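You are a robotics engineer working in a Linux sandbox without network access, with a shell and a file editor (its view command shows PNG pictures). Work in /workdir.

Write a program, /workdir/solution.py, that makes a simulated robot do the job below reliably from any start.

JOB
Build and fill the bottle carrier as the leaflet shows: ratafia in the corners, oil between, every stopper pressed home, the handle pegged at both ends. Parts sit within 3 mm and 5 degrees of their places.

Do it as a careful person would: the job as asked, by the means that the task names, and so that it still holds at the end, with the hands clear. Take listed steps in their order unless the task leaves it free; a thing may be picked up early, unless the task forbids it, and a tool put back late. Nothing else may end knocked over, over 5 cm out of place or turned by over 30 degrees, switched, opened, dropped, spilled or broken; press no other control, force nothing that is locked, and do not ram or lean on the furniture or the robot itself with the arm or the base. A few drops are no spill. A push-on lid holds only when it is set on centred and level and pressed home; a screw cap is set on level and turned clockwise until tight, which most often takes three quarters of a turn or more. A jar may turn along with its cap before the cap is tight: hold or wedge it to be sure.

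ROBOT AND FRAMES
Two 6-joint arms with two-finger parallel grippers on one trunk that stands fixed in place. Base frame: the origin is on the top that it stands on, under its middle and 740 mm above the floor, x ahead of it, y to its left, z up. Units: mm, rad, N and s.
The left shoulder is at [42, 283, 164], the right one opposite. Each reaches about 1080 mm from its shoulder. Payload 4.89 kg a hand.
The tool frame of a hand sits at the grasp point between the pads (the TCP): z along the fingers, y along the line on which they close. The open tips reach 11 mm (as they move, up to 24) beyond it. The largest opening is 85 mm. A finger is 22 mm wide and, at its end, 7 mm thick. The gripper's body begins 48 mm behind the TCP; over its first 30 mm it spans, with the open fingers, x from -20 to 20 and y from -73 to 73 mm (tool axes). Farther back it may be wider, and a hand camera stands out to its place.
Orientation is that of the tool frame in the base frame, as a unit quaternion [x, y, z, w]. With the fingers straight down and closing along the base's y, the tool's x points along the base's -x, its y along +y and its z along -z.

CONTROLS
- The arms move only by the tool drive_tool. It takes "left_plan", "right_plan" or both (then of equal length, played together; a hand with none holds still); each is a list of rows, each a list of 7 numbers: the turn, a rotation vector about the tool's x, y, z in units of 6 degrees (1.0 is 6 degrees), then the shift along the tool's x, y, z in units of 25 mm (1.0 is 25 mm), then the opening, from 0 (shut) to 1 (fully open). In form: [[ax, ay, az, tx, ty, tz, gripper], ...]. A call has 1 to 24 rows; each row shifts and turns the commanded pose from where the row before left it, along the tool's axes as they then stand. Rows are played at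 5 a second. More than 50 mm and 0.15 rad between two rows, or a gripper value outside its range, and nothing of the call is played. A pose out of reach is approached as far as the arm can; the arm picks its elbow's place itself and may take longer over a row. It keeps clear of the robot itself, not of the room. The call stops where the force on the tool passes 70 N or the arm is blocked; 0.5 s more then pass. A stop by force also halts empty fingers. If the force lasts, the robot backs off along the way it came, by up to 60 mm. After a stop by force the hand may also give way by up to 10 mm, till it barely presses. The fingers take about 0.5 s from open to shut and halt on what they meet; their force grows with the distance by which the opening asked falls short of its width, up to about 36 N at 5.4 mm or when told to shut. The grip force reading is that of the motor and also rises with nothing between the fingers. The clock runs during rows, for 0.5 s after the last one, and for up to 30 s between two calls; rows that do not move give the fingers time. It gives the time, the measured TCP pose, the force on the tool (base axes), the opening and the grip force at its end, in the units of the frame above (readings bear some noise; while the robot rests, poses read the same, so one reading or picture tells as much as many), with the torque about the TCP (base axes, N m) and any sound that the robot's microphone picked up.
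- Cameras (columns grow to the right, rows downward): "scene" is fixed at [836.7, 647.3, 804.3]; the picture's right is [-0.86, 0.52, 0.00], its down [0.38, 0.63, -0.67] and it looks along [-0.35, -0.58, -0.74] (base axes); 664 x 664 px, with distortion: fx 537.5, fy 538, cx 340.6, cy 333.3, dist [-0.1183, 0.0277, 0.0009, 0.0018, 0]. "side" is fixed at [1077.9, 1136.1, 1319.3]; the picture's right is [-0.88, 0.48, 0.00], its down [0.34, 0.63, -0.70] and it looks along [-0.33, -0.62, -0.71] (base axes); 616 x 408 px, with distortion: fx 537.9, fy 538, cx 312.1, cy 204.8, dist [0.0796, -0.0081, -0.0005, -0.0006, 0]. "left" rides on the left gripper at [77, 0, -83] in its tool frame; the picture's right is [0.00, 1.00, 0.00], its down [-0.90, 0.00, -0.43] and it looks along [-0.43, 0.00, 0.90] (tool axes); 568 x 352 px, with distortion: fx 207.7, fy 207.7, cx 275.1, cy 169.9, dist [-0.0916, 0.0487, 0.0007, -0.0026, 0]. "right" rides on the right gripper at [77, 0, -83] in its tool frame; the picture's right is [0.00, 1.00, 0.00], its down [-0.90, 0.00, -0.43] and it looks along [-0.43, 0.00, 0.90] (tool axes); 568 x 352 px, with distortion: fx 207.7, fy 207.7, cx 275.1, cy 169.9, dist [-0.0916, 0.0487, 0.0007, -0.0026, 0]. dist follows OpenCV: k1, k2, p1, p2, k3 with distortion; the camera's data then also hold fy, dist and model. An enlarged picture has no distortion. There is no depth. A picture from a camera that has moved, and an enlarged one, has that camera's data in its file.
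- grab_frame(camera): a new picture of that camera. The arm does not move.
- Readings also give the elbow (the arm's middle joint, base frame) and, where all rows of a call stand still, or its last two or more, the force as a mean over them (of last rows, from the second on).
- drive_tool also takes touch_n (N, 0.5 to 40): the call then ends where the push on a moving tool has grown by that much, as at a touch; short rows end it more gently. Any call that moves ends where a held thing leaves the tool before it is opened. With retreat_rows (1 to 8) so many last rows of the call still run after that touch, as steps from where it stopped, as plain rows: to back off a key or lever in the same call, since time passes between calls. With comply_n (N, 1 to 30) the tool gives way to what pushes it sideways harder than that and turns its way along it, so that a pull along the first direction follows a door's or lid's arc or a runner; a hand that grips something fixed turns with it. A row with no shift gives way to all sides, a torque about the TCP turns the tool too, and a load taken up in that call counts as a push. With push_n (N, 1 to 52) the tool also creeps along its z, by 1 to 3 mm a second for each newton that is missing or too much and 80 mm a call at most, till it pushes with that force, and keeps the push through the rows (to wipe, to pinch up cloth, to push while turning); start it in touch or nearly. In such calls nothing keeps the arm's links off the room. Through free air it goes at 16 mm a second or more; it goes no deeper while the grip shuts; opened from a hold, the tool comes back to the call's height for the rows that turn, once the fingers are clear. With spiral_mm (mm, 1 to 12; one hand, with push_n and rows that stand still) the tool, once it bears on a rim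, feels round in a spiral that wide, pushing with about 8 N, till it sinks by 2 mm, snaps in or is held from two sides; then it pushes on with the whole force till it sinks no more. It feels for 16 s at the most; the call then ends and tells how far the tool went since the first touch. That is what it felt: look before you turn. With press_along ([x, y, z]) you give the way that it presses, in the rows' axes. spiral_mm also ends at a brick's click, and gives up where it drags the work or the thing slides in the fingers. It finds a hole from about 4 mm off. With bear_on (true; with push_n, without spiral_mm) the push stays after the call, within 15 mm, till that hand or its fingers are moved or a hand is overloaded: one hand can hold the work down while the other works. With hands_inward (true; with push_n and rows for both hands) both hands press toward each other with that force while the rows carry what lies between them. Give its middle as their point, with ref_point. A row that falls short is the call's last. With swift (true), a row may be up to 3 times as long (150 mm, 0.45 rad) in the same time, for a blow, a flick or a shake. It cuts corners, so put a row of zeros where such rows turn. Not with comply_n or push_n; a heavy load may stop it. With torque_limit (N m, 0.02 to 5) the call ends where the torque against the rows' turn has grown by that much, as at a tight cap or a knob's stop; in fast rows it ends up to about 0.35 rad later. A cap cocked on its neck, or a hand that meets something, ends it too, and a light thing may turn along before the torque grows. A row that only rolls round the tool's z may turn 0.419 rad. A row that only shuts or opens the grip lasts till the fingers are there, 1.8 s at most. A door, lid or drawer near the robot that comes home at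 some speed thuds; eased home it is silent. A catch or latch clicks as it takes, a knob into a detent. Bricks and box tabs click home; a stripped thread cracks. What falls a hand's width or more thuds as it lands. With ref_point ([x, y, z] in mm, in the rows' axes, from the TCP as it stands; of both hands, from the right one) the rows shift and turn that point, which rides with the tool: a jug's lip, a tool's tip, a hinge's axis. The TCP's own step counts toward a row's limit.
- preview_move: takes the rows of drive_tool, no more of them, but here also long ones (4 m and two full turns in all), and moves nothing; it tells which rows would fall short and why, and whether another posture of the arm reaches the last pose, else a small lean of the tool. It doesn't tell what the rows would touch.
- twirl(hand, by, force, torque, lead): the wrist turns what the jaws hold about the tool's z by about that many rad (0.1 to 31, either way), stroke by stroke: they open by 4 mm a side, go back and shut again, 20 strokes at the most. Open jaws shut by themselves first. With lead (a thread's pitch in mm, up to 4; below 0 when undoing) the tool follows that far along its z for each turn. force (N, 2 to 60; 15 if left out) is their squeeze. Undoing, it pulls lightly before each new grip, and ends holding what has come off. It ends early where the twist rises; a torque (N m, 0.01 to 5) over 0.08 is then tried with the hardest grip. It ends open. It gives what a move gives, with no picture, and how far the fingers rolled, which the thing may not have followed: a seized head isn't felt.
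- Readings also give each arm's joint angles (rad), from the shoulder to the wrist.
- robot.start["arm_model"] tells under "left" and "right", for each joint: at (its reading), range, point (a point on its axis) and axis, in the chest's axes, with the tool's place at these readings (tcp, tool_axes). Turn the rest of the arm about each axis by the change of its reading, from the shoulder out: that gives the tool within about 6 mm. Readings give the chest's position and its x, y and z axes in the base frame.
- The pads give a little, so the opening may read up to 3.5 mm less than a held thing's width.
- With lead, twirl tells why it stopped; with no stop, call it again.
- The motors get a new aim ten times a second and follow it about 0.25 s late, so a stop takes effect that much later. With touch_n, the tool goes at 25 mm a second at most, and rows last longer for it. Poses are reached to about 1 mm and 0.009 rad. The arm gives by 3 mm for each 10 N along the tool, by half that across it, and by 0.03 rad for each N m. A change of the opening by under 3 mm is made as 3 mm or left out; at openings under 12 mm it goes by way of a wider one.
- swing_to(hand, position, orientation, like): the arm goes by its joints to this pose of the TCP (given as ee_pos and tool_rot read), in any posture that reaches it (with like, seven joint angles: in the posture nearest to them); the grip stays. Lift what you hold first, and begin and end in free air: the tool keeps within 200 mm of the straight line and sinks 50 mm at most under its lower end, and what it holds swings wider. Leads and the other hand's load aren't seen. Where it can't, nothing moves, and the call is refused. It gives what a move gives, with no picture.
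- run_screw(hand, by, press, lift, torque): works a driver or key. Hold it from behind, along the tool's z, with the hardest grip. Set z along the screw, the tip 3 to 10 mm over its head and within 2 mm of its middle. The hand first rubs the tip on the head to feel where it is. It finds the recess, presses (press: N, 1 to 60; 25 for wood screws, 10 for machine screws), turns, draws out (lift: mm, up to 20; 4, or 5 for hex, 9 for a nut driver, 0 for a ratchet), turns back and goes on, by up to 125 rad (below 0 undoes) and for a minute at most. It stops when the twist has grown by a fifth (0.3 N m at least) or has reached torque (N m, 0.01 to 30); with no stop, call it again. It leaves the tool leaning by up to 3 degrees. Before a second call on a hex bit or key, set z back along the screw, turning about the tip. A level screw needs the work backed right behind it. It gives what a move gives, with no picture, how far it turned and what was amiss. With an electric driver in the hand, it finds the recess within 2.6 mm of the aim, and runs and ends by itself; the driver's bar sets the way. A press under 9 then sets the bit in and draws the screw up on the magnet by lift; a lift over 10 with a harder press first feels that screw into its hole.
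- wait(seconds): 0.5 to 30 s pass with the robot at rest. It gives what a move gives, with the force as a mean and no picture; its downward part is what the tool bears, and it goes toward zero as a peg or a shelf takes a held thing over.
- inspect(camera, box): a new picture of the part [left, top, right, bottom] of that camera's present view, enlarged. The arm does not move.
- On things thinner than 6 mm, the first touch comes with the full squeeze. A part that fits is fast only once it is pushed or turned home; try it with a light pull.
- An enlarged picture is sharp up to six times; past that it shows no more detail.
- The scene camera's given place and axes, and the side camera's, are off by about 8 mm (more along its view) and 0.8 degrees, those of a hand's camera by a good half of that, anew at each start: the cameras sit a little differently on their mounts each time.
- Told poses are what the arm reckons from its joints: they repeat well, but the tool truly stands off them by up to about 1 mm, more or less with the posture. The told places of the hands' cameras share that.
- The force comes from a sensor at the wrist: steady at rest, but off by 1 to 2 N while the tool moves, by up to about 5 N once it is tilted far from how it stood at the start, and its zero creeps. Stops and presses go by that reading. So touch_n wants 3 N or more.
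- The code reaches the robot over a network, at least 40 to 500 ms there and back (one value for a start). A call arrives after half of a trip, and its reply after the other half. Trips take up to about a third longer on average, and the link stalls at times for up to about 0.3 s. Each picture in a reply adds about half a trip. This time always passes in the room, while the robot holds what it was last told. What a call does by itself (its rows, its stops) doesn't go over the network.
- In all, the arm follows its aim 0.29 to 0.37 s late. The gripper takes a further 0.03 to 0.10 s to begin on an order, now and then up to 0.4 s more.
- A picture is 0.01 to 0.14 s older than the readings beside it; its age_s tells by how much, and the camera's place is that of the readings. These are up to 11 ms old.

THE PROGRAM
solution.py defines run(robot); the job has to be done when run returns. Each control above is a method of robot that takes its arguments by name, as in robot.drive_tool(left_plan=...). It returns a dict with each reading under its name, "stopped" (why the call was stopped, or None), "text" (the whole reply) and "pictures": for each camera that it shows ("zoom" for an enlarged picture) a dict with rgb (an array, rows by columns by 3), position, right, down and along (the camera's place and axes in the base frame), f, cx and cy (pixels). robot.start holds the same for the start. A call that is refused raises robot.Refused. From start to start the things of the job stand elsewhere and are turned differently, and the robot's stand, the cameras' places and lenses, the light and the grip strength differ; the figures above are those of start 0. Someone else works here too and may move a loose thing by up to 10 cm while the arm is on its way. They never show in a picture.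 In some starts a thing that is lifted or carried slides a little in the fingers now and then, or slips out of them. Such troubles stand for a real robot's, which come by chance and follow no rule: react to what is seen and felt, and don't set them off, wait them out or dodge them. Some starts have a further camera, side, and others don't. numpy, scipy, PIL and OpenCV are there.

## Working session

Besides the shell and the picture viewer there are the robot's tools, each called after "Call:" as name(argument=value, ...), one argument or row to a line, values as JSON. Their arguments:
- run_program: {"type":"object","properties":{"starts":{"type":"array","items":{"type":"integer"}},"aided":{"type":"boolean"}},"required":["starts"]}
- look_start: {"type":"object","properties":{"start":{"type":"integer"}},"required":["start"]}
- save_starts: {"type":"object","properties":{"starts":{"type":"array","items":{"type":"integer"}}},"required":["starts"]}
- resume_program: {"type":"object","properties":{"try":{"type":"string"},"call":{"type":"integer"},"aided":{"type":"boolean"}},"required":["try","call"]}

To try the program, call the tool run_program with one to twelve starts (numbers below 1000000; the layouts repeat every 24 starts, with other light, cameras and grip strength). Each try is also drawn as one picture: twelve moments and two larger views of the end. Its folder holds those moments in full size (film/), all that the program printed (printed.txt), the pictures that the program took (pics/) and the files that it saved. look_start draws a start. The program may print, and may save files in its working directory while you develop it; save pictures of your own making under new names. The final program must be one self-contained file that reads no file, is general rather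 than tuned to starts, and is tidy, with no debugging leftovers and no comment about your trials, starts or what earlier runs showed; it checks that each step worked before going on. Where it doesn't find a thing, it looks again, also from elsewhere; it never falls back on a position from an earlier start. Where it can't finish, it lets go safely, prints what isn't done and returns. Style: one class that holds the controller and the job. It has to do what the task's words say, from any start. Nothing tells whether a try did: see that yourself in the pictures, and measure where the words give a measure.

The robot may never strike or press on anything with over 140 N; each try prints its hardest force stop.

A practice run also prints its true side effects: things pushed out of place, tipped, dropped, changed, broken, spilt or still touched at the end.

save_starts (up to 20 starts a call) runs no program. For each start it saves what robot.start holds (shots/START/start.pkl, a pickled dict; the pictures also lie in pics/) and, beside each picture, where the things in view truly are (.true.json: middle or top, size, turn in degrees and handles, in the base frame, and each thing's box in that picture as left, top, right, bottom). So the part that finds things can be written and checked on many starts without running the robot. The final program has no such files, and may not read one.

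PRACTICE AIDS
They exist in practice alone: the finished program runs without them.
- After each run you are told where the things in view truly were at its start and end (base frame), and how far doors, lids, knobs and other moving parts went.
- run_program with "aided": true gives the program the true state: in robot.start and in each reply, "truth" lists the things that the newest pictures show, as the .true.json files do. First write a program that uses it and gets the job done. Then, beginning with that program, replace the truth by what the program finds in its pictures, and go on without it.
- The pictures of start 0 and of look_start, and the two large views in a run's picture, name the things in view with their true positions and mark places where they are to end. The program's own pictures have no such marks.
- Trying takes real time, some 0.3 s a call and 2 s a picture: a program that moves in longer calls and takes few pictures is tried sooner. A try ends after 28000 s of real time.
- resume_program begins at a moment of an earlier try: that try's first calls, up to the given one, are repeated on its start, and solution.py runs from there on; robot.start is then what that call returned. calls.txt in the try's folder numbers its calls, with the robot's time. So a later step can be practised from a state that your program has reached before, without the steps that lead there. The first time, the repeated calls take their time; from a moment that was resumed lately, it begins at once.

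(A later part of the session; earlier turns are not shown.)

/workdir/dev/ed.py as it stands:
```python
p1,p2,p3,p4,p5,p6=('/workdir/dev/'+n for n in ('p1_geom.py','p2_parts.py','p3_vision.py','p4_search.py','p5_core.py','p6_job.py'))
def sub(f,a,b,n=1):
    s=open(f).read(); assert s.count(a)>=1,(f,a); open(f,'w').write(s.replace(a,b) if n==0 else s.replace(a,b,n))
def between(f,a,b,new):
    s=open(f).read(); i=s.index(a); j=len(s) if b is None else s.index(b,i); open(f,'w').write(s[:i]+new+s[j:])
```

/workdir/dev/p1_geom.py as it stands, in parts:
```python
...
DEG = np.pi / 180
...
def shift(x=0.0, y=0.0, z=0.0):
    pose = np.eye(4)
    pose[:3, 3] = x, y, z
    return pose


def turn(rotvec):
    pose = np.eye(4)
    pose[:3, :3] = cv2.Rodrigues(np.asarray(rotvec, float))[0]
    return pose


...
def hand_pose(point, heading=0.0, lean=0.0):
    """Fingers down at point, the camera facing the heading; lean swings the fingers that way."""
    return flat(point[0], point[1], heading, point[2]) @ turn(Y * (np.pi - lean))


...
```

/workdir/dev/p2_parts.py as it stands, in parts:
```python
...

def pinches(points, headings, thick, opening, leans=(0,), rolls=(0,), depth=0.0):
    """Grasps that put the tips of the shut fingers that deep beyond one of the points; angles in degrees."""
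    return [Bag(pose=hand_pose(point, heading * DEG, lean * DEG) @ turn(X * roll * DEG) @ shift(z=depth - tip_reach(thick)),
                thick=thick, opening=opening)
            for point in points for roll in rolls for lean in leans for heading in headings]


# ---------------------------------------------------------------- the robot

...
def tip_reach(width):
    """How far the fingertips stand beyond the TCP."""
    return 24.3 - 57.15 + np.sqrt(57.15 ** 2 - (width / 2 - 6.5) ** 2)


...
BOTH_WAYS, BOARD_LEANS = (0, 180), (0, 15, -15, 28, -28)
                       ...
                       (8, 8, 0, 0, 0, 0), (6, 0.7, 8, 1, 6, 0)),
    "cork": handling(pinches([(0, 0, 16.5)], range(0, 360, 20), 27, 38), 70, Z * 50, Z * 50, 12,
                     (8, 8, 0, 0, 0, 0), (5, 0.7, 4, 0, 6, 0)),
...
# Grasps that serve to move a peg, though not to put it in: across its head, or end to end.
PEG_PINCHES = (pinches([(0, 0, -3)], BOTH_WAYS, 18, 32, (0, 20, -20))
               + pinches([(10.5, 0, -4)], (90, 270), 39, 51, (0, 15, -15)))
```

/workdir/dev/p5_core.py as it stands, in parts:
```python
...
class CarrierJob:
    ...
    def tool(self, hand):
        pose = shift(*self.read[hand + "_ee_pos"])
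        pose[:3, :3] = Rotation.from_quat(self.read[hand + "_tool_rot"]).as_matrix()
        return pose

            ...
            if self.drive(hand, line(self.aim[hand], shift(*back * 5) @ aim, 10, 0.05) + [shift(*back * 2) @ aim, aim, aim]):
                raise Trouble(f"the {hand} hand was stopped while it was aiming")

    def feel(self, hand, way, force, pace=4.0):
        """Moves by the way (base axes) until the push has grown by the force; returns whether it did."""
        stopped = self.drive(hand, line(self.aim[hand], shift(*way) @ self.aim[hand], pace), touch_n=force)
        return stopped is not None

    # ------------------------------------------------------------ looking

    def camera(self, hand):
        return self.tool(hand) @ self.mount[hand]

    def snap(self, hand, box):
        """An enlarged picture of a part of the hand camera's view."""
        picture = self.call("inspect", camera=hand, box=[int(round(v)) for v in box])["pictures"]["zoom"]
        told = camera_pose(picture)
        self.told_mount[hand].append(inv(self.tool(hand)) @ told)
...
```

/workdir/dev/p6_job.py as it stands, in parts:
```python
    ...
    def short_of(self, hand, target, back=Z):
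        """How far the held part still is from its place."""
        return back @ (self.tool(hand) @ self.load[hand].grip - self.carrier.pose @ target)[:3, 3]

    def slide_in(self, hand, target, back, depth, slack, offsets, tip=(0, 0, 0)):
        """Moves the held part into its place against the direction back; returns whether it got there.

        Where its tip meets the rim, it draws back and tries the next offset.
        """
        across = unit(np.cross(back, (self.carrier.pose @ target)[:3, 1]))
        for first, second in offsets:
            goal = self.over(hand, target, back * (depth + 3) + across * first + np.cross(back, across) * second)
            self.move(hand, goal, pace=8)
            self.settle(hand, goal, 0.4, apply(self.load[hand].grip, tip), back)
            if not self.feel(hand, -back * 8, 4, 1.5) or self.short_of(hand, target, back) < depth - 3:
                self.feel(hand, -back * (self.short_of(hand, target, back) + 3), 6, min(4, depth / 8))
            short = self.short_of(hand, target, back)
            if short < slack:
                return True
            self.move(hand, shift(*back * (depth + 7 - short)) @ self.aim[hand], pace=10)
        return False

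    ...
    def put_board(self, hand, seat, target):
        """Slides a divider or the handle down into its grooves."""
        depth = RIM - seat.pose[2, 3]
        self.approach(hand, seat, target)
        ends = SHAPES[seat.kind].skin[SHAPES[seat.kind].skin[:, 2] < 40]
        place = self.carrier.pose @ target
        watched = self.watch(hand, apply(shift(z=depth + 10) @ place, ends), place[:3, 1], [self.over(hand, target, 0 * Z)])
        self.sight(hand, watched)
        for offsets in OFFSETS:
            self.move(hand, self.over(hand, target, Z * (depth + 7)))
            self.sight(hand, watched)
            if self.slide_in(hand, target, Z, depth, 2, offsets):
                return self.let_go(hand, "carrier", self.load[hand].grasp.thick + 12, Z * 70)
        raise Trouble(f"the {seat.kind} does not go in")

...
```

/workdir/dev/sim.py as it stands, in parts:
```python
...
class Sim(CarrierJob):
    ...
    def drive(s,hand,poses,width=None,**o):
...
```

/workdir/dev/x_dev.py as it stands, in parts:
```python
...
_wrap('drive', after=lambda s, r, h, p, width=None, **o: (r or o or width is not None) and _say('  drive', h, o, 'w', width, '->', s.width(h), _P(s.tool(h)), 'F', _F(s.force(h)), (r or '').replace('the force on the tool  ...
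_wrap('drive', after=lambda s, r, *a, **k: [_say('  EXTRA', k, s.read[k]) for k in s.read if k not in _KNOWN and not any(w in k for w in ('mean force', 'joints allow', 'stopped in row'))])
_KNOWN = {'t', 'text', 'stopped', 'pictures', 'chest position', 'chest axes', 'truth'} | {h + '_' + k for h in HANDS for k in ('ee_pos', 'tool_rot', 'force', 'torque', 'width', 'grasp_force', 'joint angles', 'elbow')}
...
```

```bash
cd /workdir; grep -E "RESULT|TEXT|carrier \[..\] sh|Error|PRINT" runs/031*/log.txt | cut -c1-420 | awk '!(/carrier/ && (n++%2))'
```

```text
 228.5 #92 TEXT t: 228.5 | left_ee_pos: [432.1, 145.1, 290.4] | left_tool_rot: [0.682, 0.684, -0.182, 0.186] | left_force: [-1.0, -0.2, 0.7] | left_mean force: [-1.08, -0.15, 0.82] | left_torque: [0.03, -0.13, 0.08] | left_width: 85.0 | left_grasp_force: 0.1 | left_joint angles: [0.052, -0.251, 0.0, 2.026, 1.813, 1.047, -1.504] | left_elbow: [-46.1, 418.9, 576.1] | right_ee_pos: [456.8, 2.8, 64.5] | right_tool_rot: [
 234.2 #93 TEXT t: 234.2 | left_ee_pos: [432.1, 145.1, 290.4] | left_tool_rot: [0.682, 0.684, -0.182, 0.186] | left_force: [-1.0, -0.5, 0.6] | left_mean force: [-1.1, -0.12, 0.88] | left_torque: [0.07, -0.14, 0.09] | left_width: 85.0 | left_grasp_force: 0.1 | left_joint angles: [0.052, -0.251, 0.0, 2.026, 1.813, 1.047, -1.504] | left_elbow: [-46.1, 418.9, 576.1] | right_ee_pos: [456.9, 2.6, 64.4] | right_tool_rot: [-
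 239.8 #94 TEXT t: 239.8 | left_ee_pos: [432.1, 145.1, 290.4] | left_tool_rot: [0.682, 0.684, -0.182, 0.186] | left_force: [-1.4, -0.2, 0.8] | left_mean force: [-1.13, -0.12, 0.89] | left_torque: [0.05, -0.18, 0.11] | left_width: 85.0 | left_grasp_force: 0.1 | left_joint angles: [0.052, -0.251, 0.0, 2.026, 1.813, 1.047, -1.504] | left_elbow: [-46.1, 418.9, 576.1] | right_ee_pos: [456.7, 2.3, 64.5] | right_tool_rot: [
 239.8 #94 RESULT own (0, 0) [25.8 2.3 2.2 2.4]
 256.9 #103 TEXT t: 256.9 | left_ee_pos: [432.1, 145.1, 290.3] | left_tool_rot: [0.682, 0.684, -0.182, 0.186] | left_force: [-1.2, -0.1, 0.9] | left_mean force: [-0.96, -0.08, 0.9] | left_torque: [0.04, -0.16, 0.1] | left_width: 85.0 | left_grasp_force: 0.0 | left_joint angles: [0.052, -0.251, 0.0, 2.026, 1.813, 1.047, -1.504] | left_elbow: [-46.1, 418.9, 576.1] | right_ee_pos: [455.4, 3.0, 92.1] | right_tool_rot: [-
 262.6 #104 TEXT t: 262.6 | left_ee_pos: [432.1, 145.1, 290.3] | left_tool_rot: [0.682, 0.684, -0.182, 0.186] | left_force: [-1.2, -0.1, 0.9] | left_mean force: [-0.93, -0.04, 0.86] | left_torque: [0.04, -0.14, 0.09] | left_width: 85.0 | left_grasp_force: 0.1 | left_joint angles: [0.052, -0.251, 0.0, 2.026, 1.813, 1.047, -1.504] | left_elbow: [-46.1, 418.9, 576.1] | right_ee_pos: [454.7, 3.1, 66.4] | right_tool_rot: 
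 268.2 #105 TEXT t: 268.2 | left_ee_pos: [432.1, 145.1, 290.4] | left_tool_rot: [0.682, 0.684, -0.182, 0.186] | left_force: [-0.9, 0.0, 0.5] | left_mean force: [-0.89, -0.06, 0.79] | left_torque: [0.0, -0.11, 0.08] | left_width: 85.0 | left_grasp_force: 0.0 | left_joint angles: [0.052, -0.251, 0.0, 2.026, 1.813, 1.047, -1.504] | left_elbow: [-46.1, 418.9, 576.1] | right_ee_pos: [454.8, 2.4, 64.0] | right_tool_rot: [-
 268.2 #105 RESULT own (1.2, 0) [49.9 28.4 2.7 0.2]
 272.9 #110   fit10 carrier [11] sh 0.94 n 383 d [-0.5 -0.5 0.6] [-0.0 0.0 -0.1] (430.2 -25.4 0.6|93.5 t0.0)
 281.9 #113 RESULT own (0, 1.2) [0.8]
 286.5 #118   fit13 carrier [14] sh 0.92 n 369 d [0.5 -0.5 0.7] [-0.0 0.0 -0.1] (429.7 -25.7 0.7|93.5 t0.0)
 301.6 #124 TEXT t: 301.6 | left_ee_pos: [432.1, 145.1, 290.3] | left_tool_rot: [0.682, 0.684, -0.182, 0.186] | left_force: [-0.8, -0.3, 1.2] | left_mean force: [-0.82, -0.33, 1.06] | left_torque: [0.08, -0.09, 0.06] | left_width: 85.0 | left_grasp_force: 0.1 | left_joint angles: [0.052, -0.251, 0.0, 2.026, 1.813, 1.047, -1.504] | left_elbow: [-46.1, 418.9, 576.1] | right_ee_pos: [455.2, 3.1, 105.5] | right_tool_rot:
 307.2 #125 TEXT t: 307.2 | left_ee_pos: [432.1, 145.1, 290.3] | left_tool_rot: [0.682, 0.684, -0.182, 0.186] | left_force: [-0.9, -0.3, 0.9] | left_mean force: [-0.82, -0.3, 1.02] | left_torque: [0.06, -0.12, 0.06] | left_width: 85.0 | left_grasp_force: 0.1 | left_joint angles: [0.052, -0.251, 0.0, 2.026, 1.813, 1.047, -1.504] | left_elbow: [-46.1, 418.9, 576.1] | right_ee_pos: [455.1, 3.1, 72.0] | right_tool_rot: [
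 312.9 #126 TEXT t: 312.9 | left_ee_pos: [432.1, 145.1, 290.4] | left_tool_rot: [0.682, 0.684, -0.182, 0.186] | left_force: [-0.6, -0.3, 1.1] | left_mean force: [-0.71, -0.29, 1.1] | left_torque: [0.08, -0.07, 0.05] | left_width: 85.0 | left_grasp_force: 0.0 | left_joint angles: [0.052, -0.251, 0.0, 2.026, 1.813, 1.047, -1.504] | left_elbow: [-46.1, 418.9, 576.1] | right_ee_pos: [455.2, 3.3, 64.0] | right_tool_rot: [
 312.9 #126 RESULT own (-1.2, -1.2) [53.0 42.1 8.6 0.5]
 317.6 #131   fit16 carrier [17] sh 0.94 n 396 d [0.4 -0.2 0.7] [0.0 0.0 0.0] (431.2 -24.5 0.7|93.4 t0.0)
 328.1 #135 RESULT own (0, -1.5) [1.9]
 332.7 #140   fit19 carrier [20] sh 0.95 n 402 d [0.5 -0.6 0.8] [-0.0 0.0 -0.2] (431.4 -23.5 0.8|93.3 t0.0)
 341.6 #143 RESULT spiral (0, 0) [0.2]
 346.3 #148   fit22 carrier [23] sh 0.95 n 396 d [0.4 0.0 0.7] [0.0 0.0 0.1] (431.2 -23.9 0.7|93.4 t0.0)
 358.6 #152 TEXT t: 358.6 | left_ee_pos: [432.1, 145.1, 290.3] | left_tool_rot: [0.682, 0.684, -0.182, 0.186] | left_force: [-0.9, -0.2, 1.4] | left_mean force: [-0.8, -0.15, 1.1] | left_torque: [0.08, -0.12, 0.06] | left_width: 85.0 | left_grasp_force: 0.0 | left_joint angles: [0.052, -0.251, 0.0, 2.026, 1.813, 1.047, -1.504] | left_elbow: [-46.1, 418.9, 576.1] | right_ee_pos: [453.3, 3.2, 64.3] | right_tool_rot: [-
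 358.6 #152 RESULT spiral (1.2, 0) [50.6 0.5]
 363.3 #157   fit25 carrier [26] sh 0.97 n 389 d [0.2 -0.4 0.5] [-0.0 0.1 -0.2] (429.5 -24.5 0.5|93.7 t0.1)
 373.7 #161 RESULT spiral (0, 1.2) [-0.3]
 378.3 #166   fit28 carrier [29] sh 0.95 n 372 d [-0.5 -0.1 0.6] [0.0 0.0 -0.1] (429.6 -25.9 0.6|94.0 t0.0)
 389.2 #169 TEXT t: 389.2 | left_ee_pos: [432.1, 145.1, 290.3] | left_tool_rot: [0.682, 0.684, -0.182, 0.186] | left_force: [-1.0, -0.5, 1.2] | left_mean force: [-0.71, -0.32, 1.15] | left_torque: [0.1, -0.12, 0.08] | left_width: 85.0 | left_grasp_force: 0.1 | left_joint angles: [0.052, -0.251, 0.0, 2.026, 1.813, 1.047, -1.504] | left_elbow: [-46.1, 418.9, 576.1] | right_ee_pos: [454.2, 3.1, 64.1] | right_tool_rot: [
 389.2 #169 RESULT spiral (-1.2, -1.2) [51.9 0.2]
 393.8 #174   fit31 carrier [32] sh 0.92 n 366 d [0.6 -0.2 0.6] [0.0 0.0 -0.0] (430.7 -25.1 0.6|93.8 t0.0)
 419.7 #177 TEXT t: 419.7 | left_ee_pos: [432.1, 145.1, 290.4] | left_tool_rot: [0.682, 0.684, -0.182, 0.186] | left_force: [-0.9, -0.2, 1.2] | left_mean force: [-0.95, -0.17, 1.22] | left_torque: [0.08, -0.12, 0.08] | left_width: 85.0 | left_grasp_force: 0.0 | left_joint angles: [0.052, -0.251, 0.0, 2.026, 1.813, 1.047, -1.504] | left_elbow: [-46.1, 418.9, 576.1] | right_ee_pos: [453.1, 6.8, 63.5] | right_tool_rot: 
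 419.7 #177 RESULT spiral (0, -1.5) [47.1 0.6]
    raise KeyError
KeyError
```

```bash
cd /workdir; for r in 029_start3 029_start11; do awk '/PICK .* handle/{f=1} f' runs/$r/log.txt | grep -vE "w 85.0|CHECK" | cut -c1-150 | sed 's/stopped in row/st/' | head -64; echo; done
```

```text
 951.2 #372 PICK left handle (464.1 474.7 12.0|178.4 t0.0) heading -2 tilt 0 cpu 86
 954.3 #373   drive left {} w 50 -> 50.3 (468.9 -14.5 213.2|-178.2 t0.2) F [0.3 1.3 -0.9]  
 958.3 #375   fit57 handle [69] sh 0.97 n 180 d [-0.0 -0.0 0.0] [0.2 0.0 0.0] (464.2 474.7 12.0|178.4 t0.2)
 963.1 #377   settle  [-0.39 0.01 0.56] [0.10 0.00 -0.05]
 965.5 #378   drive left {'touch_n': 6} w None -> 50.3 (463.8 475.3 188.6|178.4 t0.1) F [0.2 1.5 -0.4]  
 965.5 #378   settle  [-0.38 0.11 0.36] [0.10 0.00 -0.05]
 967.5 #379   drive left {} w 0 -> 17.7 (463.8 475.3 188.7|178.4 t0.1) F [0.1 1.9 0.7]  
 978.7 #383   fit58 carrier [70] sh 0.91 n 233 d [-0.4 -0.7 0.0] [0.0 0.0 0.0] (440.0 37.4 0.0|91.9 t0.0)
 989.9 #386   watch True (559.5 32.3 415.2|0.2 t11.9)
 989.9 #387   fit59 carrier [71] sh 0.94 n 217 d [0.2 0.0 0.0] [0.0 0.0 -0.1] (439.9 37.6 0.0|91.8 t0.0)
 989.9 #389   fit60 carrier [73] sh 0.70 n 285 d [1.0 -0.2 -0.1] [0.0 -0.0 0.1] (440.1 38.6 -0.1|91.9 t0.0)
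 989.9 #389   fit61 handle [72, 73] sh 0.90 n 229 d [-0.5 0.4 1.3] [-0.3 -0.2 -0.1] (441.0 37.5 81.4|91.8 t0.4)
 993.8 #391   fit62 carrier [74] sh 0.93 n 198 d [0.1 -0.2 0.0] [0.0 0.0 0.1] (440.1 37.7 0.0|91.8 t0.0)
 993.8 #393   fit63 carrier [76] sh 0.70 n 281 d [0.9 -0.1 -0.0] [-0.0 0.0 0.0] (440.2 38.6 -0.0|91.8 t0.0)
 993.8 #393   fit64 handle [75, 76] sh 0.95 n 269 d [0.1 -0.3 -0.8] [-0.2 0.2 0.1] (440.4 36.4 64.7|91.7 t0.2)
1001.3 #396   settle [0.0 0.1 0.5] [-0.78 0.02 -0.19] [0.08 0.19 -0.19]
1003.4 #397   drive left {'touch_n': 4} w None -> 17.7 (439.8 39.3 232.8|91.6 t0.4) F [-0.2 1.9 -0.8] st 6 (left hand): TOUC 
1007.4 #399   settle  [-0.48 0.13 0.41] [0.08 0.19 -0.19]
1009.6 #400   drive left {'touch_n': 4} w None -> 17.7 (440.4 38.7 229.2|91.6 t0.4) F [-0.6 1.9 -1.1]  
1013.2 #401   drive left {'touch_n': 6} w None -> 17.7 (440.7 38.6 188.5|91.6 t0.4) F [-0.6 1.2 0.6] st 12 (left hand): TOU 
1013.2 #401   slide_in True short 0.41
1015.0 #402   drive left {} w 30 -> 30.4 (440.1 39.2 188.6|92.3 t0.7) F [-0.2 1.5 -0.3]  
1017.8 #403 PICK left peg (614.7 34.6 9.0|89.3 t0.0) heading 89 tilt 24 cpu 90
1028.2 #406   drive left {} w 32 -> 30.4 (439.8 38.2 258.6|92.3 t0.7) F [-0.2 1.7 -0.7]  
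1037.8 #409   fit65 peg [77] sh 0.87 n 112 d [-0.2 0.3 0.0] [0.0 0.0 1.1] (614.4 34.3 9.0|90.4 t0.0)
1040.6 #410   settle  [0.39 -0.27 0.32] [0.05 0.24 0.20]
1043.2 #411   drive left {'touch_n': 6} w None -> 30.4 (614.5 20.6 28.7|-89.4 t24.2) F [1.3 1.7 -0.3]  
1043.2 #411   settle  [0.34 0.03 0.45] [0.05 0.24 0.20]
1045.0 #412   drive left {} w 0 -> 18.0 (614.3 20.8 27.7|-89.4 t24.2) F [1.0 1.4 -0.3]  
1059.4 #416   fit66 carrier [78] sh 0.90 n 248 d [0.1 -0.4 0.0] [0.0 0.0 0.2] (440.5 37.8 0.0|92.1 t0.0)
1062.8 #418   fit67 peg [79] sh 0.93 n 40 d [-0.0 0.0 0.7] [-0.0 -0.4 0.4] (435.0 181.6 37.2|-87.8 t0.7)
1062.8 #418   fit68 other [79] sh 1.00 n 34 d [0.0 -0.1 0.4] [0.0 0.0 0.0] (436.4 146.4 36.4|-87.9 t0.0)
1069.2 #421   settle [-0.3 -0.6 -0.9] [-0.37 0.35 0.47] [0.16 -0.16 0.07]
1071.4 #422   drive left {'touch_n': 4} w None -> 18.0 (435.7 176.3 55.7|92.0 t23.7) F [-1.6 3.4 0.2]  
1074.1 #423   drive left {'touch_n': 6} w None -> 18.0 (435.7 159.9 55.3|92.0 t23.7) F [-2.0 3.1 0.2] st 8 (left hand): TOUC 
1074.1 #423   slide_in True short -0.04
1075.9 #424   drive left {} w 30 -> 29.9 (435.7 160.0 55.2|92.0 t23.7) F [-1.9 3.0 0.5]  
1078.1 #425 PICK left peg (559.7 101.0 9.0|94.8 t0.0) heading -175 tilt 0 cpu 93
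1081.7 #426   drive left {} w 51 -> 50.8 (435.0 185.0 65.4|92.0 t23.7) F [-1.7 2.8 -0.4]  
1089.7 #429   fit69 peg [80] sh 0.99 n 144 d [-0.6 -0.1 0.0] [0.0 0.0 1.1] (559.8 100.5 9.0|95.9 t0.0)
1092.4 #430   settle  [-0.18 0.36 0.20] [0.12 -0.11 -0.15]
1094.8 #431   drive left {'touch_n': 6} w None -> 50.8 (559.0 111.3 27.2|5.7 t0.2) F [-0.5 1.5 -0.3]  
1094.8 #431   settle  [-0.28 0.35 -0.60] [0.12 -0.11 -0.15]
1096.8 #432   drive left {} w 0 -> 0.0 (559.0 111.2 27.3|5.7 t0.2) F [-0.4 1.6 0.0]  
1098.8 #433   drive left {} w 51 -> 51.7 (559.0 111.2 27.3|5.7 t0.2) F [-0.8 1.3 0.3]  
1098.8 #433 PRINT Trouble: the fingers did not close on the peg
1176.9 #461 STOCK True leafle(297.3 -59.7 0.0|6.9 t0.0) carrie(440.5 37.8 0.0|92.1 t0.0) peg(614.7 75.6 9.0|92.2 t0.0)
1176.9 #461 PICK right peg (614.7 75.6 9.0|92.2 t0.0) heading 92 tilt 24 cpu 99
1183.7 #462   drive right {} w 32 -> 32.0 (409.5 -255.8 509.2|180.0 t0.4) F [-1.1 -0.6 -0.3]  
1190.9 #465   fit70 peg [93] sh 0.99 n 127 d [-0.3 -0.5 0.0] [0.0 0.0 0.1] (615.3 75.3 9.0|92.3 t0.0)
1193.6 #466   settle  [-0.70 -0.17 0.26] [0.02 -0.16 0.06]
1196.0 #467   drive right {'touch_n': 6} w None -> 32.0 (615.7 60.8 27.9|-87.6 t23.8) F [-2.2 -2.0 -1.0]  
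1196.0 #467   settle  [-0.69 -0.17 0.03] [0.02 -0.16 0.06]
1197.7 #468   drive right {} w 0 -> 18.0 (615.7 60.8 28.1|-87.6 t23.8) F [-2.1 -1.9 -0.8]  
1206.1 #471   fit71 carrier [94] sh 0.76 n 229 d [0.3 -0.1 0.0] [0.0 0.0 -0.5] (440.5 38.0 0.0|91.5 t0.0)
1209.6 #473   fit72 peg [95] sh 1.00 n 43 d [-0.0 -0.0 0.1] [0.0 -0.2 0.0] (444.1 -107.1 35.1|91.5 t0.5)
1209.6 #473   fit73 other [95] sh 0.82 n 37 d [-0.0 0.0 0.5] [0.0 0.0 0.0] (443.4 -70.7 36.5|91.5 t0.0)
1212.5 #474   settle  [-0.25 0.37 -0.09] [0.16 -0.01 -0.10]
1214.8 #475   drive right {'touch_n': 4} w None -> 18.0 (443.9 -101.6 54.8|-88.6 t23.7) F [-1.7 -2.2 -1.6]  
1217.6 #476   drive right {'touch_n': 6} w None -> 18.0 (443.6 -85.2 54.7|-88.6 t23.7) F [-2.1 -1.8 -1.8] st 8 (right hand): TOU 
1217.6 #476   slide_in True short 0.08
1219.4 #477   drive right {} w 30 -> 29.9 (443.5 -85.4 54.6|-88.6 t23.7) F [-2.0 -1.7 -1.9]  

1216.3 #552 PICK left handle (364.5 388.3 12.0|2.4 t0.0) heading 2 tilt 0 cpu 102
1219.8 #553   drive left {} w 50 -> 50.3 (463.5 -65.5 213.1|-175.4 t0.2) F [0.3 -0.2 0.3]  
1223.5 #555   fit72 handle [90] sh 0.99 n 183 d [0.1 0.6 -0.0] [0.1 -0.0 -0.1] (364.6 388.9 12.0|2.3 t0.1)
1230.9 #559   settle [-0.7 0.2 -0.3][0.2 0.4 -0.0] [0.60 -0.45 0.05] [0.34 0.12 -0.19]
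1233.1 #560   drive left {'touch_n': 6} w None -> 50.3 (365.3 389.0 187.7|-177.9 t0.5) F [0.0 -0.7 1.4]  
1234.8 #561   settle  [-0.22 0.02 0.46] [0.34 0.12 -0.19]
1236.6 #562   drive left {} w 0 -> 17.9 (364.4 388.5 188.9|-177.9 t0.5) F [-0.1 -0.2 1.5]  
1247.4 #566   fit73 carrier [91] sh 0.96 n 240 d [-0.2 -0.0 0.0] [0.0 0.0 -0.0] (433.5 -15.1 0.0|94.4 t0.0)
1257.8 #569   watch True (553.1 -13.2 413.0|-0.0 t11.9)
1257.8 #570   fit74 carrier [92] sh 0.97 n 216 d [0.3 -0.1 0.0] [0.0 0.0 0.1] (433.6 -14.7 0.0|94.5 t0.0)
1257.8 #572   fit75 carrier [94] sh 0.73 n 301 d [-0.7 0.2 1.2] [0.1 0.0 0.0] (433.4 -15.5 1.2|94.5 t0.1)
1257.8 #572   fit76 handle [93, 94] sh 0.90 n 241 d [-0.2 -0.0 0.3] [-0.1 -0.1 -0.3] (433.2 -15.2 80.4|-85.6 t0.3)
1260.8 #574   fit77 carrier [95] sh 0.97 n 200 d [-0.4 -0.0 0.0] [0.0 0.0 -0.0] (433.6 -15.1 0.0|94.5 t0.0)
1260.8 #576   fit78 carrier [97] sh 0.70 n 279 d [-0.3 0.2 1.0] [0.1 0.0 0.1] (433.4 -15.4 1.0|94.6 t0.1)
1260.8 #576   fit79 handle [96, 97] sh 0.92 n 269 d [0.4 0.0 0.1] [0.1 0.1 0.1] (433.7 -14.2 65.3|-85.6 t0.3)
1263.8 #577   settle  [-0.21 0.10 0.16] [0.03 0.11 0.07]
1265.8 #578   drive left {'touch_n': 4} w None -> 17.6 (433.5 -14.2 229.7|94.5 t0.5) F [-0.7 -0.3 1.2]  
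1269.2 #579   drive left {'touch_n': 6} w None -> 17.6 (434.0 -14.6 188.5|94.5 t0.5) F [0.3 -0.3 1.7] st 12 (left hand): TOU 
1269.2 #579   slide_in True short 0.16
1270.8 #580   drive left {} w 30 -> 30.4 (434.0 -14.6 188.5|94.5 t0.5) F [0.1 -0.1 1.1]  
1273.4 #581 PICK left peg (656.4 80.5 9.0|-121.9 t0.0) heading -122 tilt 24 cpu 106
1283.5 #584   drive left {} w 32 -> 30.4 (433.7 -14.3 258.0|94.5 t0.5) F [-0.1 -0.1 0.2]  
1288.2 #586   fit80 peg [98] sh 0.93 n 118 d [0.4 0.6 0.0] [0.0 0.0 -0.3] (656.7 79.8 9.0|-122.2 t0.0)
1290.6 #587   settle  [-0.31 0.01 -0.24] [0.00 -0.14 -0.01]
1292.8 #588   drive left {'touch_n': 6} w None -> 30.4 (664.2 91.8 28.0|57.8 t23.9) F [-0.2 -0.9 1.1]  
1292.8 #588   settle  [-0.31 0.06 -0.03] [0.00 -0.14 -0.01]
1294.5 #589   drive left {} w 0 -> 17.9 (664.2 91.8 28.1|57.8 t23.9) F [-0.1 -0.7 1.3]  
1303.6 #593   fit81 carrier [99] sh 0.94 n 260 d [0.1 -0.4 0.0] [0.0 0.0 0.1] (434.1 -14.9 0.0|94.6 t0.0)
1306.7 #595   fit82 peg [100] sh 1.00 n 43 d [-0.0 -0.1 -1.9] [-0.0 0.1 -0.2] (422.1 129.8 34.0|-85.8 t0.1)
1306.7 #595   fit83 other [100] sh 0.71 n 34 d [-0.0 0.0 0.5] [0.0 0.0 0.0] (425.4 93.4 36.5|-85.4 t0.0)
1309.1 #596   settle  [-0.91 0.14 0.15] [0.13 -0.06 -0.02]
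1311.1 #597   drive left {'touch_n': 4} w None -> 17.9 (423.2 124.9 57.7|94.8 t23.9) F [-0.4 0.0 0.7]  
1313.7 #598   drive left {'touch_n': 6} w None -> 17.9 (424.7 106.7 57.4|94.8 t23.9) F [-0.7 -0.4 0.6] st 8 (left hand): TOUC 
1313.7 #598   slide_in True short -0.81
1315.4 #599   drive left {} w 30 -> 29.6 (424.7 106.9 57.3|94.8 t23.9) F [-0.2 -0.3 0.6]  
1317.4 #600 PICK left peg (661.7 -37.3 9.0|114.2 t0.0) heading -66 tilt 0 cpu 110
1321.5 #601   drive left {} w 32 -> 32.8 (422.5 131.8 67.6|94.8 t23.9) F [0.5 -0.7 0.6]  
1327.6 #603   fit84 peg [101] sh 0.94 n 133 d [-0.1 -0.7 0.0] [0.0 0.0 1.2] (662.4 -37.1 9.0|115.3 t0.0)
1333.3 #606   settle [-0.2 0.1 0.4] [-0.09 0.14 0.15] [0.07 -0.32 0.17]
1335.6 #607   drive left {'touch_n': 6} w None -> 32.8 (662.3 -37.2 30.2|115.6 t0.3) F [-0.3 -0.6 1.3]  
1342.1 #611   settle [0.0 0.1 -0.2][0.0 0.2 -0.2][0.0 0.1 0.2] [0.44 -0.27 0.36] [0.07 -0.32 0.17]
1343.7 #612   drive left {} w 0 -> 17.9 (662.8 -37.4 30.5|115.0 t0.3) F [0.0 -0.5 1.3]  
1351.3 #615   settle  [0.35 0.24 0.50] [-0.12 0.16 0.09]
1354.9 #616   drive left {'touch_n': 4} w None -> 17.9 (661.1 -37.7 30.6|54.4 t0.2) F [-0.3 -0.1 2.3] st 14 (left hand): TOU 
1356.5 #617   drive left {} w 32 -> 31.6 (661.1 -37.7 30.6|54.4 t0.2) F [-0.1 -0.3 1.4]  
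1360.8 #620   fit85 peg [102] sh 0.96 n 136 d [-0.3 -0.3 0.0] [0.0 0.0 0.2] (661.3 -37.8 9.0|54.5 t0.0)
1360.8 #620 PICK right peg (661.3 -37.8 9.0|54.5 t0.0) heading 54 tilt 24 cpu 111
1370.3 #623   drive right {} w 32 -> 32.4 (409.5 -255.6 510.5|180.0 t0.1) F [-0.7 0.6 0.6]  
1375.4 #625   fit86 peg [103] sh 0.91 n 115 d [1.3 0.7 0.0] [0.0 0.0 -0.1] (661.6 -36.3 9.0|54.4 t0.0)
1377.8 #626   settle  [-0.55 -0.18 0.30] [-0.21 -0.10 0.03]
1380.1 #627   drive right {'touch_n': 6} w None -> 32.4 (652.9 -48.0 28.0|-125.6 t23.9) F [-0.6 1.4 0.3]  
1380.1 #627   settle  [-0.68 -0.26 0.14] [-0.21 -0.10 0.03]
1381.7 #628   drive right {} w 0 -> 17.9 (652.9 -48.0 27.8|-125.6 t23.9) F [-0.6 1.5 0.4]  
1389.8 #631   fit87 carrier [104] sh 0.81 n 232 d [-0.2 0.7 0.0] [0.0 0.0 0.0] (433.3 -15.2 0.0|94.6 t0.0)
1392.9 #633   fit88 peg [105] sh 1.00 n 45 d [-0.0 -0.0 -1.6] [0.0 -0.4 -0.2] (445.3 -159.4 34.8|94.5 t0.5)
1392.9 #633   fit89 other [105] sh 0.65 n 31 d [0.0 -0.0 0.8] [0.0 0.0 0.0] (442.1 -123.5 36.8|94.6 t0.0)
1396.9 #635   settle  [0.30 0.04 0.14] [0.02 -0.02 -0.10]
1399.0 #636   drive right {'touch_n': 4} w None -> 17.9 (444.6 -154.0 57.5|-85.3 t23.5) F [-0.1 1.3 1.4]  
1401.6 #637   drive right {'touch_n': 6} w None -> 17.9 (443.0 -137.3 57.2|-85.2 t23.5) F [0.3 1.1 1.2] st 8 (right hand): TOU 
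1401.6 #637   slide_in True short -0.61
1403.2 #638   drive right {} w 30 -> 29.6 (442.9 -137.3 57.1|-85.2 t23.5) F [0.2 1.2 1.2]  
```

```bash
cd /workdir; cat > /tmp/e.py <<'E'
exec(open('/workdir/dev/ed.py').read())
between(p2,'def pinches(','# ---------------------------------------------------------------- the robot','''def pinches(points, headings, thick, opening, leans=(0,), rolls=(0,), depth=0.0, floor=-np.inf):
    """Grasps that put the tips of the shut fingers that deep beyond one of the points; angles in degrees.

    Leaning fingers are raised until their lower corners are above the floor.
    """
    return [Bag(pose=hand_pose((x, y, max(z, floor + 11 * abs(np.sin(lean * DEG)))), heading * DEG, lean * DEG)
                @ turn(X * roll * DEG) @ shift(z=depth - tip_reach(thick)), thick=thick, opening=opening)
            for x, y, z in points for roll in rolls for lean in leans for heading in headings]


''')
sub(p2,'pinches([(0, 0, 16.5)], range(0, 360, 20), 27, 38), 70,','pinches([(0, 0, 16.5)], range(0, 360, 20), 27, 38, (0, 22, -22, -40), floor=14), 70,')
sub(p2,'''PEG_PINCHES = (pinches([(0, 0, -3)], BOTH_WAYS, 18, 32, (0, 20, -20))
               + pinches([(10.5, 0, -4)], (90, 270), 39, 51, (0, 15, -15)))''','''PEG_PINCHES = (pinches([(0, 0, -3)], BOTH_WAYS, 18, 32, (0, 20, -20, 35, -35, -50), floor=-7.5)
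               + pinches([(10.5, 0, -4)], (90, 270), 39, 51, (0, 15, -15, 30, -30, -45), floor=-7.5))''')
sub(p5,'''    # ------------------------------------------------------------ looking
''','''    def spiral(self, hand, way):
        """Pushes lightly along the way and feels round until the held part sinks in."""
        along = self.aim[hand][:3, :3].T @ way
        self.drive(hand, [self.aim[hand]] * 3, push_n=8, spiral_mm=3, press_along=along.tolist())
        self.aim[hand] = self.tool(hand)

    # ------------------------------------------------------------ looking
''')
sub(p6,'''    def slide_in(self, hand, target, back, depth, slack, offsets, tip=(0, 0, 0)):
        """Moves the held part into its place against the direction back; returns whether it got there.

        Where its tip meets the rim, it draws back and tries the next offset.
''','''    def slide_in(self, hand, target, back, depth, slack, offsets, tip=(0, 0, 0), spirals=0):
        """Moves the held part into its place against the direction back; returns whether it got there.

        Where it catches, it feels round in up to so many spirals; then it draws back and tries the next offset.
''')
sub(p6,'''            short = self.short_of(hand, target, back)
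            if short < slack:''','''            for _ in range(spirals):
                if self.short_of(hand, target, back) >= slack:
                    self.spiral(hand, -back)
            short = self.short_of(hand, target, back)
            if short < slack:''')
sub(p6,'if self.slide_in(hand, target, Z, depth, 2, offsets):','if self.slide_in(hand, target, Z, depth, 5, offsets[1:2], spirals=2):')
E
python3 /tmp/e.py; cat dev/sim.py | head -90; cat /tmp/t4.py
```

```text
# offline kinematic dry run of the planning: python3 dev/sim.py [v] layouts...
exec(open('/workdir/dev/lib.py').read())
import copy,traceback
WORLDS=pickle.load(open('/workdir/dev/worlds.pkl','rb'))
def fit(part,guess,*a,**k): return Bag(pose=guess,share=1,count=100)
def why(j,hand,pose,width,skip=(),carried=None,rival=None,q=None):
    q=j.posture(hand,pose) if q is None else q
    if q is None: return 'no IK'
    out=[]; pts=apply(pose,j.hand_skin(width)); m,r=j.spheres(hand,q); L=slice(0,-6)
    for name,bl in [('post',POST),('walls',j.walls)]+[(t.kind,placed(t.pose,SHAPES[t.kind].blocks)) for t in j.things if t.where!='hand' and not any(t is s for s in skip)]:
        a,b=distance_to(bl,pts).min(),(distance_to(bl,m[L])-r[L]).min()
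        c=99 if carried is None else distance_to(bl,apply(pose,carried)).min()
        if min(a,b,c)<6: out.append(f'{name} h{a:.0f} a{b:.0f} c{c:.0f}')
    if rival is not None:
        g=(np.linalg.norm(m[:,None]-rival[0],axis=2)-r[:,None]-rival[1]).min()-12
        if g<6: out.append(f'rival {g:.0f}')
    return f'q{q[0]:.2f}/{q[1]:.2f}/{q[6]:.1f} '+'; '.join(out)
class Sim(CarrierJob):
    def __init__(s,n,verbose=False,jitter=None):
        st=start(n%24); CarrierJob.__init__(s,Bag(start=st)); s.read=dict(st); s.n=n; s.v=verbose
        w=copy.deepcopy(WORLDS[n%24]); vars(s).update(w); s.carrier=s.all_of('carrier')[0]; s.walls=walls(s.table[...,0].max(),abs(yaw_of(s.all_of('leaflet')[0].pose))<np.pi/2); s.first=True
        s.notes=[]; s.least=99; s.rows=0; s.target=None; s.checks=[]
    def say(s,*a):
        if s.v: print('   ',*a)
    def note(s,m): s.notes.append(m); s.say('NOTE',m)
    def drive(s,hand,poses,width=None,**o):
        k=len(s.clear_part(hand,poses))
        if k<len(poses): s.note(f'GUARD {hand} in {sys._getframe(2).f_code.co_name}/{sys._getframe(3).f_code.co_name} '+why(s,hand,poses[k],s.jaws[hand],rival=s.rival(hand)))
        s.jaws[hand]=s.jaws[hand] if width is None else width
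        q=s.angles(hand); rv=s.rival(hand); bl=s.obstacles(); worst=(99,None,None)
        for p in poses:
            q2=follow(s.arms[hand],q,p)
            if q2 is None: s.note(f'UNREACHABLE {hand} {P3(p)} in {sys._getframe(2).f_code.co_name}/{sys._getframe(3).f_code.co_name}'); break
            q=q2; m,r=s.spheres(hand,q); s.rows+=1
            c=min((distance_to(bl,m[:-6])-r[:-6]).min(),(np.linalg.norm(m[:,None]-rv[0],axis=2)-r[:,None]-rv[1]).min())
            if c<worst[0]: worst=(c,p,q)
            s.read.update({hand+'_ee_pos':p[:3,3],hand+'_tool_rot':Rotation.from_matrix(p[:3,:3]).as_quat(),hand+'_joint angles':q})
        if worst[0]<0: s.note(f'ARMHIT {hand} {worst[0]:.0f} in {sys._getframe(2).f_code.co_name}/{sys._getframe(3).f_code.co_name} '+why(s,hand,worst[1],s.jaws[hand],rival=rv,q=worst[2]))
        s.least=min(s.least,worst[0]); s.aim[hand]=poses[-1]
        t=s.load[hand] or s.target
        s.read[hand+'_width']=(s.target or t.grasp).thick if t and s.jaws[hand]==0 else s.jaws[hand]
    def feel(s,hand,way,force,pace=4):
        f=sys._getframe(1); name=f.f_code.co_name; L=f.f_locals; hit=False
        if name=='slide_in' and np.linalg.norm(way)>9: way=unit(way)*s.short_of(hand,L['target'],L['back']); hit=True
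        if name=='set_down': way=unit(way)*(np.linalg.norm(way)-6); hit=True
        if name=='press_cork': way=Z*(L['top']+tip_reach(0)-s.tool(hand)[2,3]); hit=True
        s.drive(hand,line(s.aim[hand],shift(*way)@s.aim[hand],10)); return hit
    def look(s,*a,**k): return Bag(pose=np.eye(4))
    def measure(s,*a,**k): pass
    def measure_grip(s,*a,**k): pass
    def snap(s,*a): return Bag()
    def survey(s):
        if not s.first:
            for h in HANDS: s.park(h)
            return
        s.first=False
        v=s.scan([(430, 265, h) for h in (120, 0, -120)] + [(440, 130, h) for h in (-179, -60, 60)])
        if len(v)<12: s.note('VIEWS %d'%len(v))
    def pick(s,hold):
        hand,thing,grasp=hold.hand,hold.thing,hold.grasp.pose
        s.say('PICK',hand,thing.kind,P3(thing.pose),'heading %.0f lean %.0f'%(heading_of(thing.pose@grasp)/DEG,tilt_of(grasp)/DEG),'cpu %.0f'%time.process_time())
        s.target=hold.grasp
        try: CarrierJob.pick(s,hold)
        finally: s.target=None
    def set_down(s,hand,pose):
        t=s.load[hand]; d=step_of(inv(t.pose)@pose); s.note(f'moved {t.kind} {np.linalg.norm(d[:2]):.0f}mm {d[5]/DEG:.0f}deg'); CarrierJob.set_down(s,hand,pose)
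    def watch(s,*a):
        r=CarrierJob.watch(s,*a)
        if not r: s.note('NOWATCH '+s.load[a[0]].kind)
        return r
    def play(s):
        t=time.process_time(); err=''
        try: s.lift_hands(); s.survey(); s.build(); s.lift_hands(); s.survey()
        except Trouble as e:
            tb=traceback.extract_tb(e.__traceback__); err=f'FAIL {e} in '+'/'.join(f.name for f in tb[2:] )+f' seat {sum(x.part is not None for x in s.seats)}'
            s.tb=e.__traceback__
            while s.tb.tb_next: s.tb=s.tb.tb_next
            s.loc=s.tb.tb_frame.f_locals
        print(s.n,err or 'ok','least %.0f rows %d cpu %.0f'%(s.least,s.rows,time.process_time()-t),s.notes,flush=True)
        return s
def _one(n): Sim(n,'v' in sys.argv).play()
if __name__=='__main__' and sys.argv[0].endswith('sim.py'):
    ns=[int(a) for a in sys.argv[1:] if a.isdigit()] or list(range(24))
    import multiprocessing as mp
    cv2.setNumThreads(1)
    with mp.Pool(2) as p: p.map(_one,ns,1)
exec(open('/workdir/dev/sim.py').read())
import multiprocessing as mp
def f(n):
    j=Sim(n).play(); L=getattr(j,'loc',{}); out=[]
    if not L: return
    pr=lambda *a: out.append(' '.join(map(str,a)))
    pr('==',n,'leaflet',P3(j.all_of('leaflet')[0].pose),'carrier',P3(j.carrier.pose))
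    if 'goal' in L:
        h,g=L['hand'],L['goal']; c=j.carried(h); rv=j.rival(h)
        pr('  start',P3(j.aim[h]),why(j,h,j.aim[h],j.jaws[h],carried=c,rival=rv,q=j.angles(h)))
        pr('  goal ',P3(g),why(j,h,g,j.jaws[h],carried=c,rival=rv), 'other at',P3(j.aim[j.other(h)]))
    elif 'will_do' in L:
        for seat in j.seats[-2:]:
            place=j.carrier.pose@seat.pose; g=HANDLING['peg'].grasps[0].pose
            for h in HANDS: pr('  peg',h,P3(place),[why(j,h,place@shift(-b,0,u)@g,30,[t for t in j.things if t.kind not in('leaflet','rack','tray','stand')]) for b,u in ((0,0),(36,0),(50,130))])
        for h in HANDS: pr('  holds',h,len(j.holds([j.carrier],[h])),[why(j,h,j.carrier.pose@g.pose,26,[j.carrier]) for g in HANDLING['carrier'].grasps])
    elif 'seat' in L:
        for t in j.suiting(L['seat']):
            for h in HANDS:
                H=j.holds([t],[h]); G=HANDLING[t.kind].grasps
                pr('  ',h,t.kind,P3(t.pose),'holds',len(H),'targets',[round(j.best_target(x,L['seat'])[0],0) for x in H[:3]],[why(j,h,shift(z=z)@t.pose@g.pose,g.opening,[t]) for g in G[:1] for z in (0,35)])
        if L['seat'].kind=='peg':
            place=j.carrier.pose@L['seat'].pose; g=HANDLING['peg'].grasps[0].pose
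            for h in HANDS: pr('  peg',h,P3(place),[why(j,h,place@shift(-b,0,u)@g,26,[t]) for b,u in ((0,0),(36,0),(50,130))])
    print('\n'.join(out),flush=True)
cv2.setNumThreads(1)
with mp.Pool(2) as p: p.map(f,list(map(int,sys.argv[1:])),1)
```

```bash
cd /workdir; export OMP_NUM_THREADS=1 OPENBLAS_NUM_THREADS=1; time python3 /tmp/t4.py 0 8 10 15
```

```text
0 FAIL no handle was found within reach in fill/bring_to_hand seat 15 least 2 rows 2124 cpu 100 ['moved carrier 63mm -20deg']
== 0 leaflet (278.2 88.0 0.0 | 6.84 tilt 0.00) carrier (476.6 -29.0 0.0 | 60.04 tilt 0.00)
   left handle (410.8 441.7 12.0 | 1.78 tilt 0.00) holds 0 targets [] ['q-0.45/-0.34/-0.4 leaflet h230 a-42 c99', 'q-0.45/-0.37/-0.4 leaflet h245 a-41 c99']
   right handle (410.8 441.7 12.0 | 1.78 tilt 0.00) holds 0 targets [] ['no IK', 'no IK']
8 FAIL no peg was found within reach in fill/bring_to_hand seat 17 least 7 rows 2321 cpu 115 ['moved carrier 0mm -20deg']
== 8 leaflet (280.1 -55.2 0.0 | -7.23 tilt 0.00) carrier (482.3 -8.2 0.0 | 52.97 tilt 0.00)
   left peg (624.2 -62.3 9.0 | 126.50 tilt 0.00) holds 0 targets [] ['q0.58/1.04/2.8 leaflet h312 a-22 c99', 'q0.58/1.02/2.8 leaflet h322 a-18 c99']
   right peg (624.2 -62.3 9.0 | 126.50 tilt 0.00) holds 0 targets [] ['q0.20/0.65/-2.0 leaflet h312 a-26 c99', 'q0.20/0.61/-2.0 leaflet h322 a-25 c99']
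  peg left (416.8 -95.0 36.0 | 52.97 tilt 0.00) ['q0.92/0.59/1.9 walls h426 a-11 c99; carrier h3 a107 c99', 'q0.98/0.63/1.9 walls h404 a-16 c99', 'q0.99/0.51/1.9 walls h385 a-17 c99']
  peg right (416.8 -95.0 36.0 | 52.97 tilt 0.00) ['q0.32/0.15/-0.6 carrier h3 a106 c99', 'q0.25/0.07/-0.6 ', 'q0.22/-0.34/-0.7 ']
10 ok least 14 rows 2658 cpu 78 ['moved peg 0mm -60deg']
15 FAIL no peg was found within reach in fill/bring_to_hand seat 17 least 17 rows 2443 cpu 77 ['moved peg 20mm 90deg']
== 15 leaflet (394.9 124.9 0.0 | -173.93 tilt 0.00) carrier (190.7 0.6 0.0 | 90.04 tilt 0.00)
   left peg (78.0 50.0 9.0 | 124.79 tilt 0.00) holds 0 targets [] ['no IK', 'no IK']
   right peg (78.0 50.0 9.0 | 124.79 tilt 0.00) holds 0 targets [] ['q1.00/0.20/-1.1 post h-16 a24 c99; carrier h-4 a57 c99; short divider h5 a65 c99; cork h1 a7 c99; cork h-2 a-8 c99; cork h-4 a21 c99; bottle h-16 a26 c99; bottle h-17 a13 c99; bottle h1 a-1 c99', 'q1.00/0.09/-1.1 post h-18 a49 c99; cork h-6 a25 c99; cork h6 a15 c99; cork h-3 a36 c99; bottle h-9 a46 c99; bottle h-6 a36 c99']
  peg left (190.7 -108.1 36.0 | 90.04 tilt 0.00) ['q1.16/0.54/2.8 carrier h3 a106 c99', 'q1.18/0.61/2.8 ', 'q1.19/0.53/2.8 ']
  peg right (190.7 -108.1 36.0 | 90.04 tilt 0.00) ['no IK', 'no IK', 'q0.11/-0.95/-1.5 ']
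real	3m13.779s
user	6m10.531s
sys	0m0.340s
```

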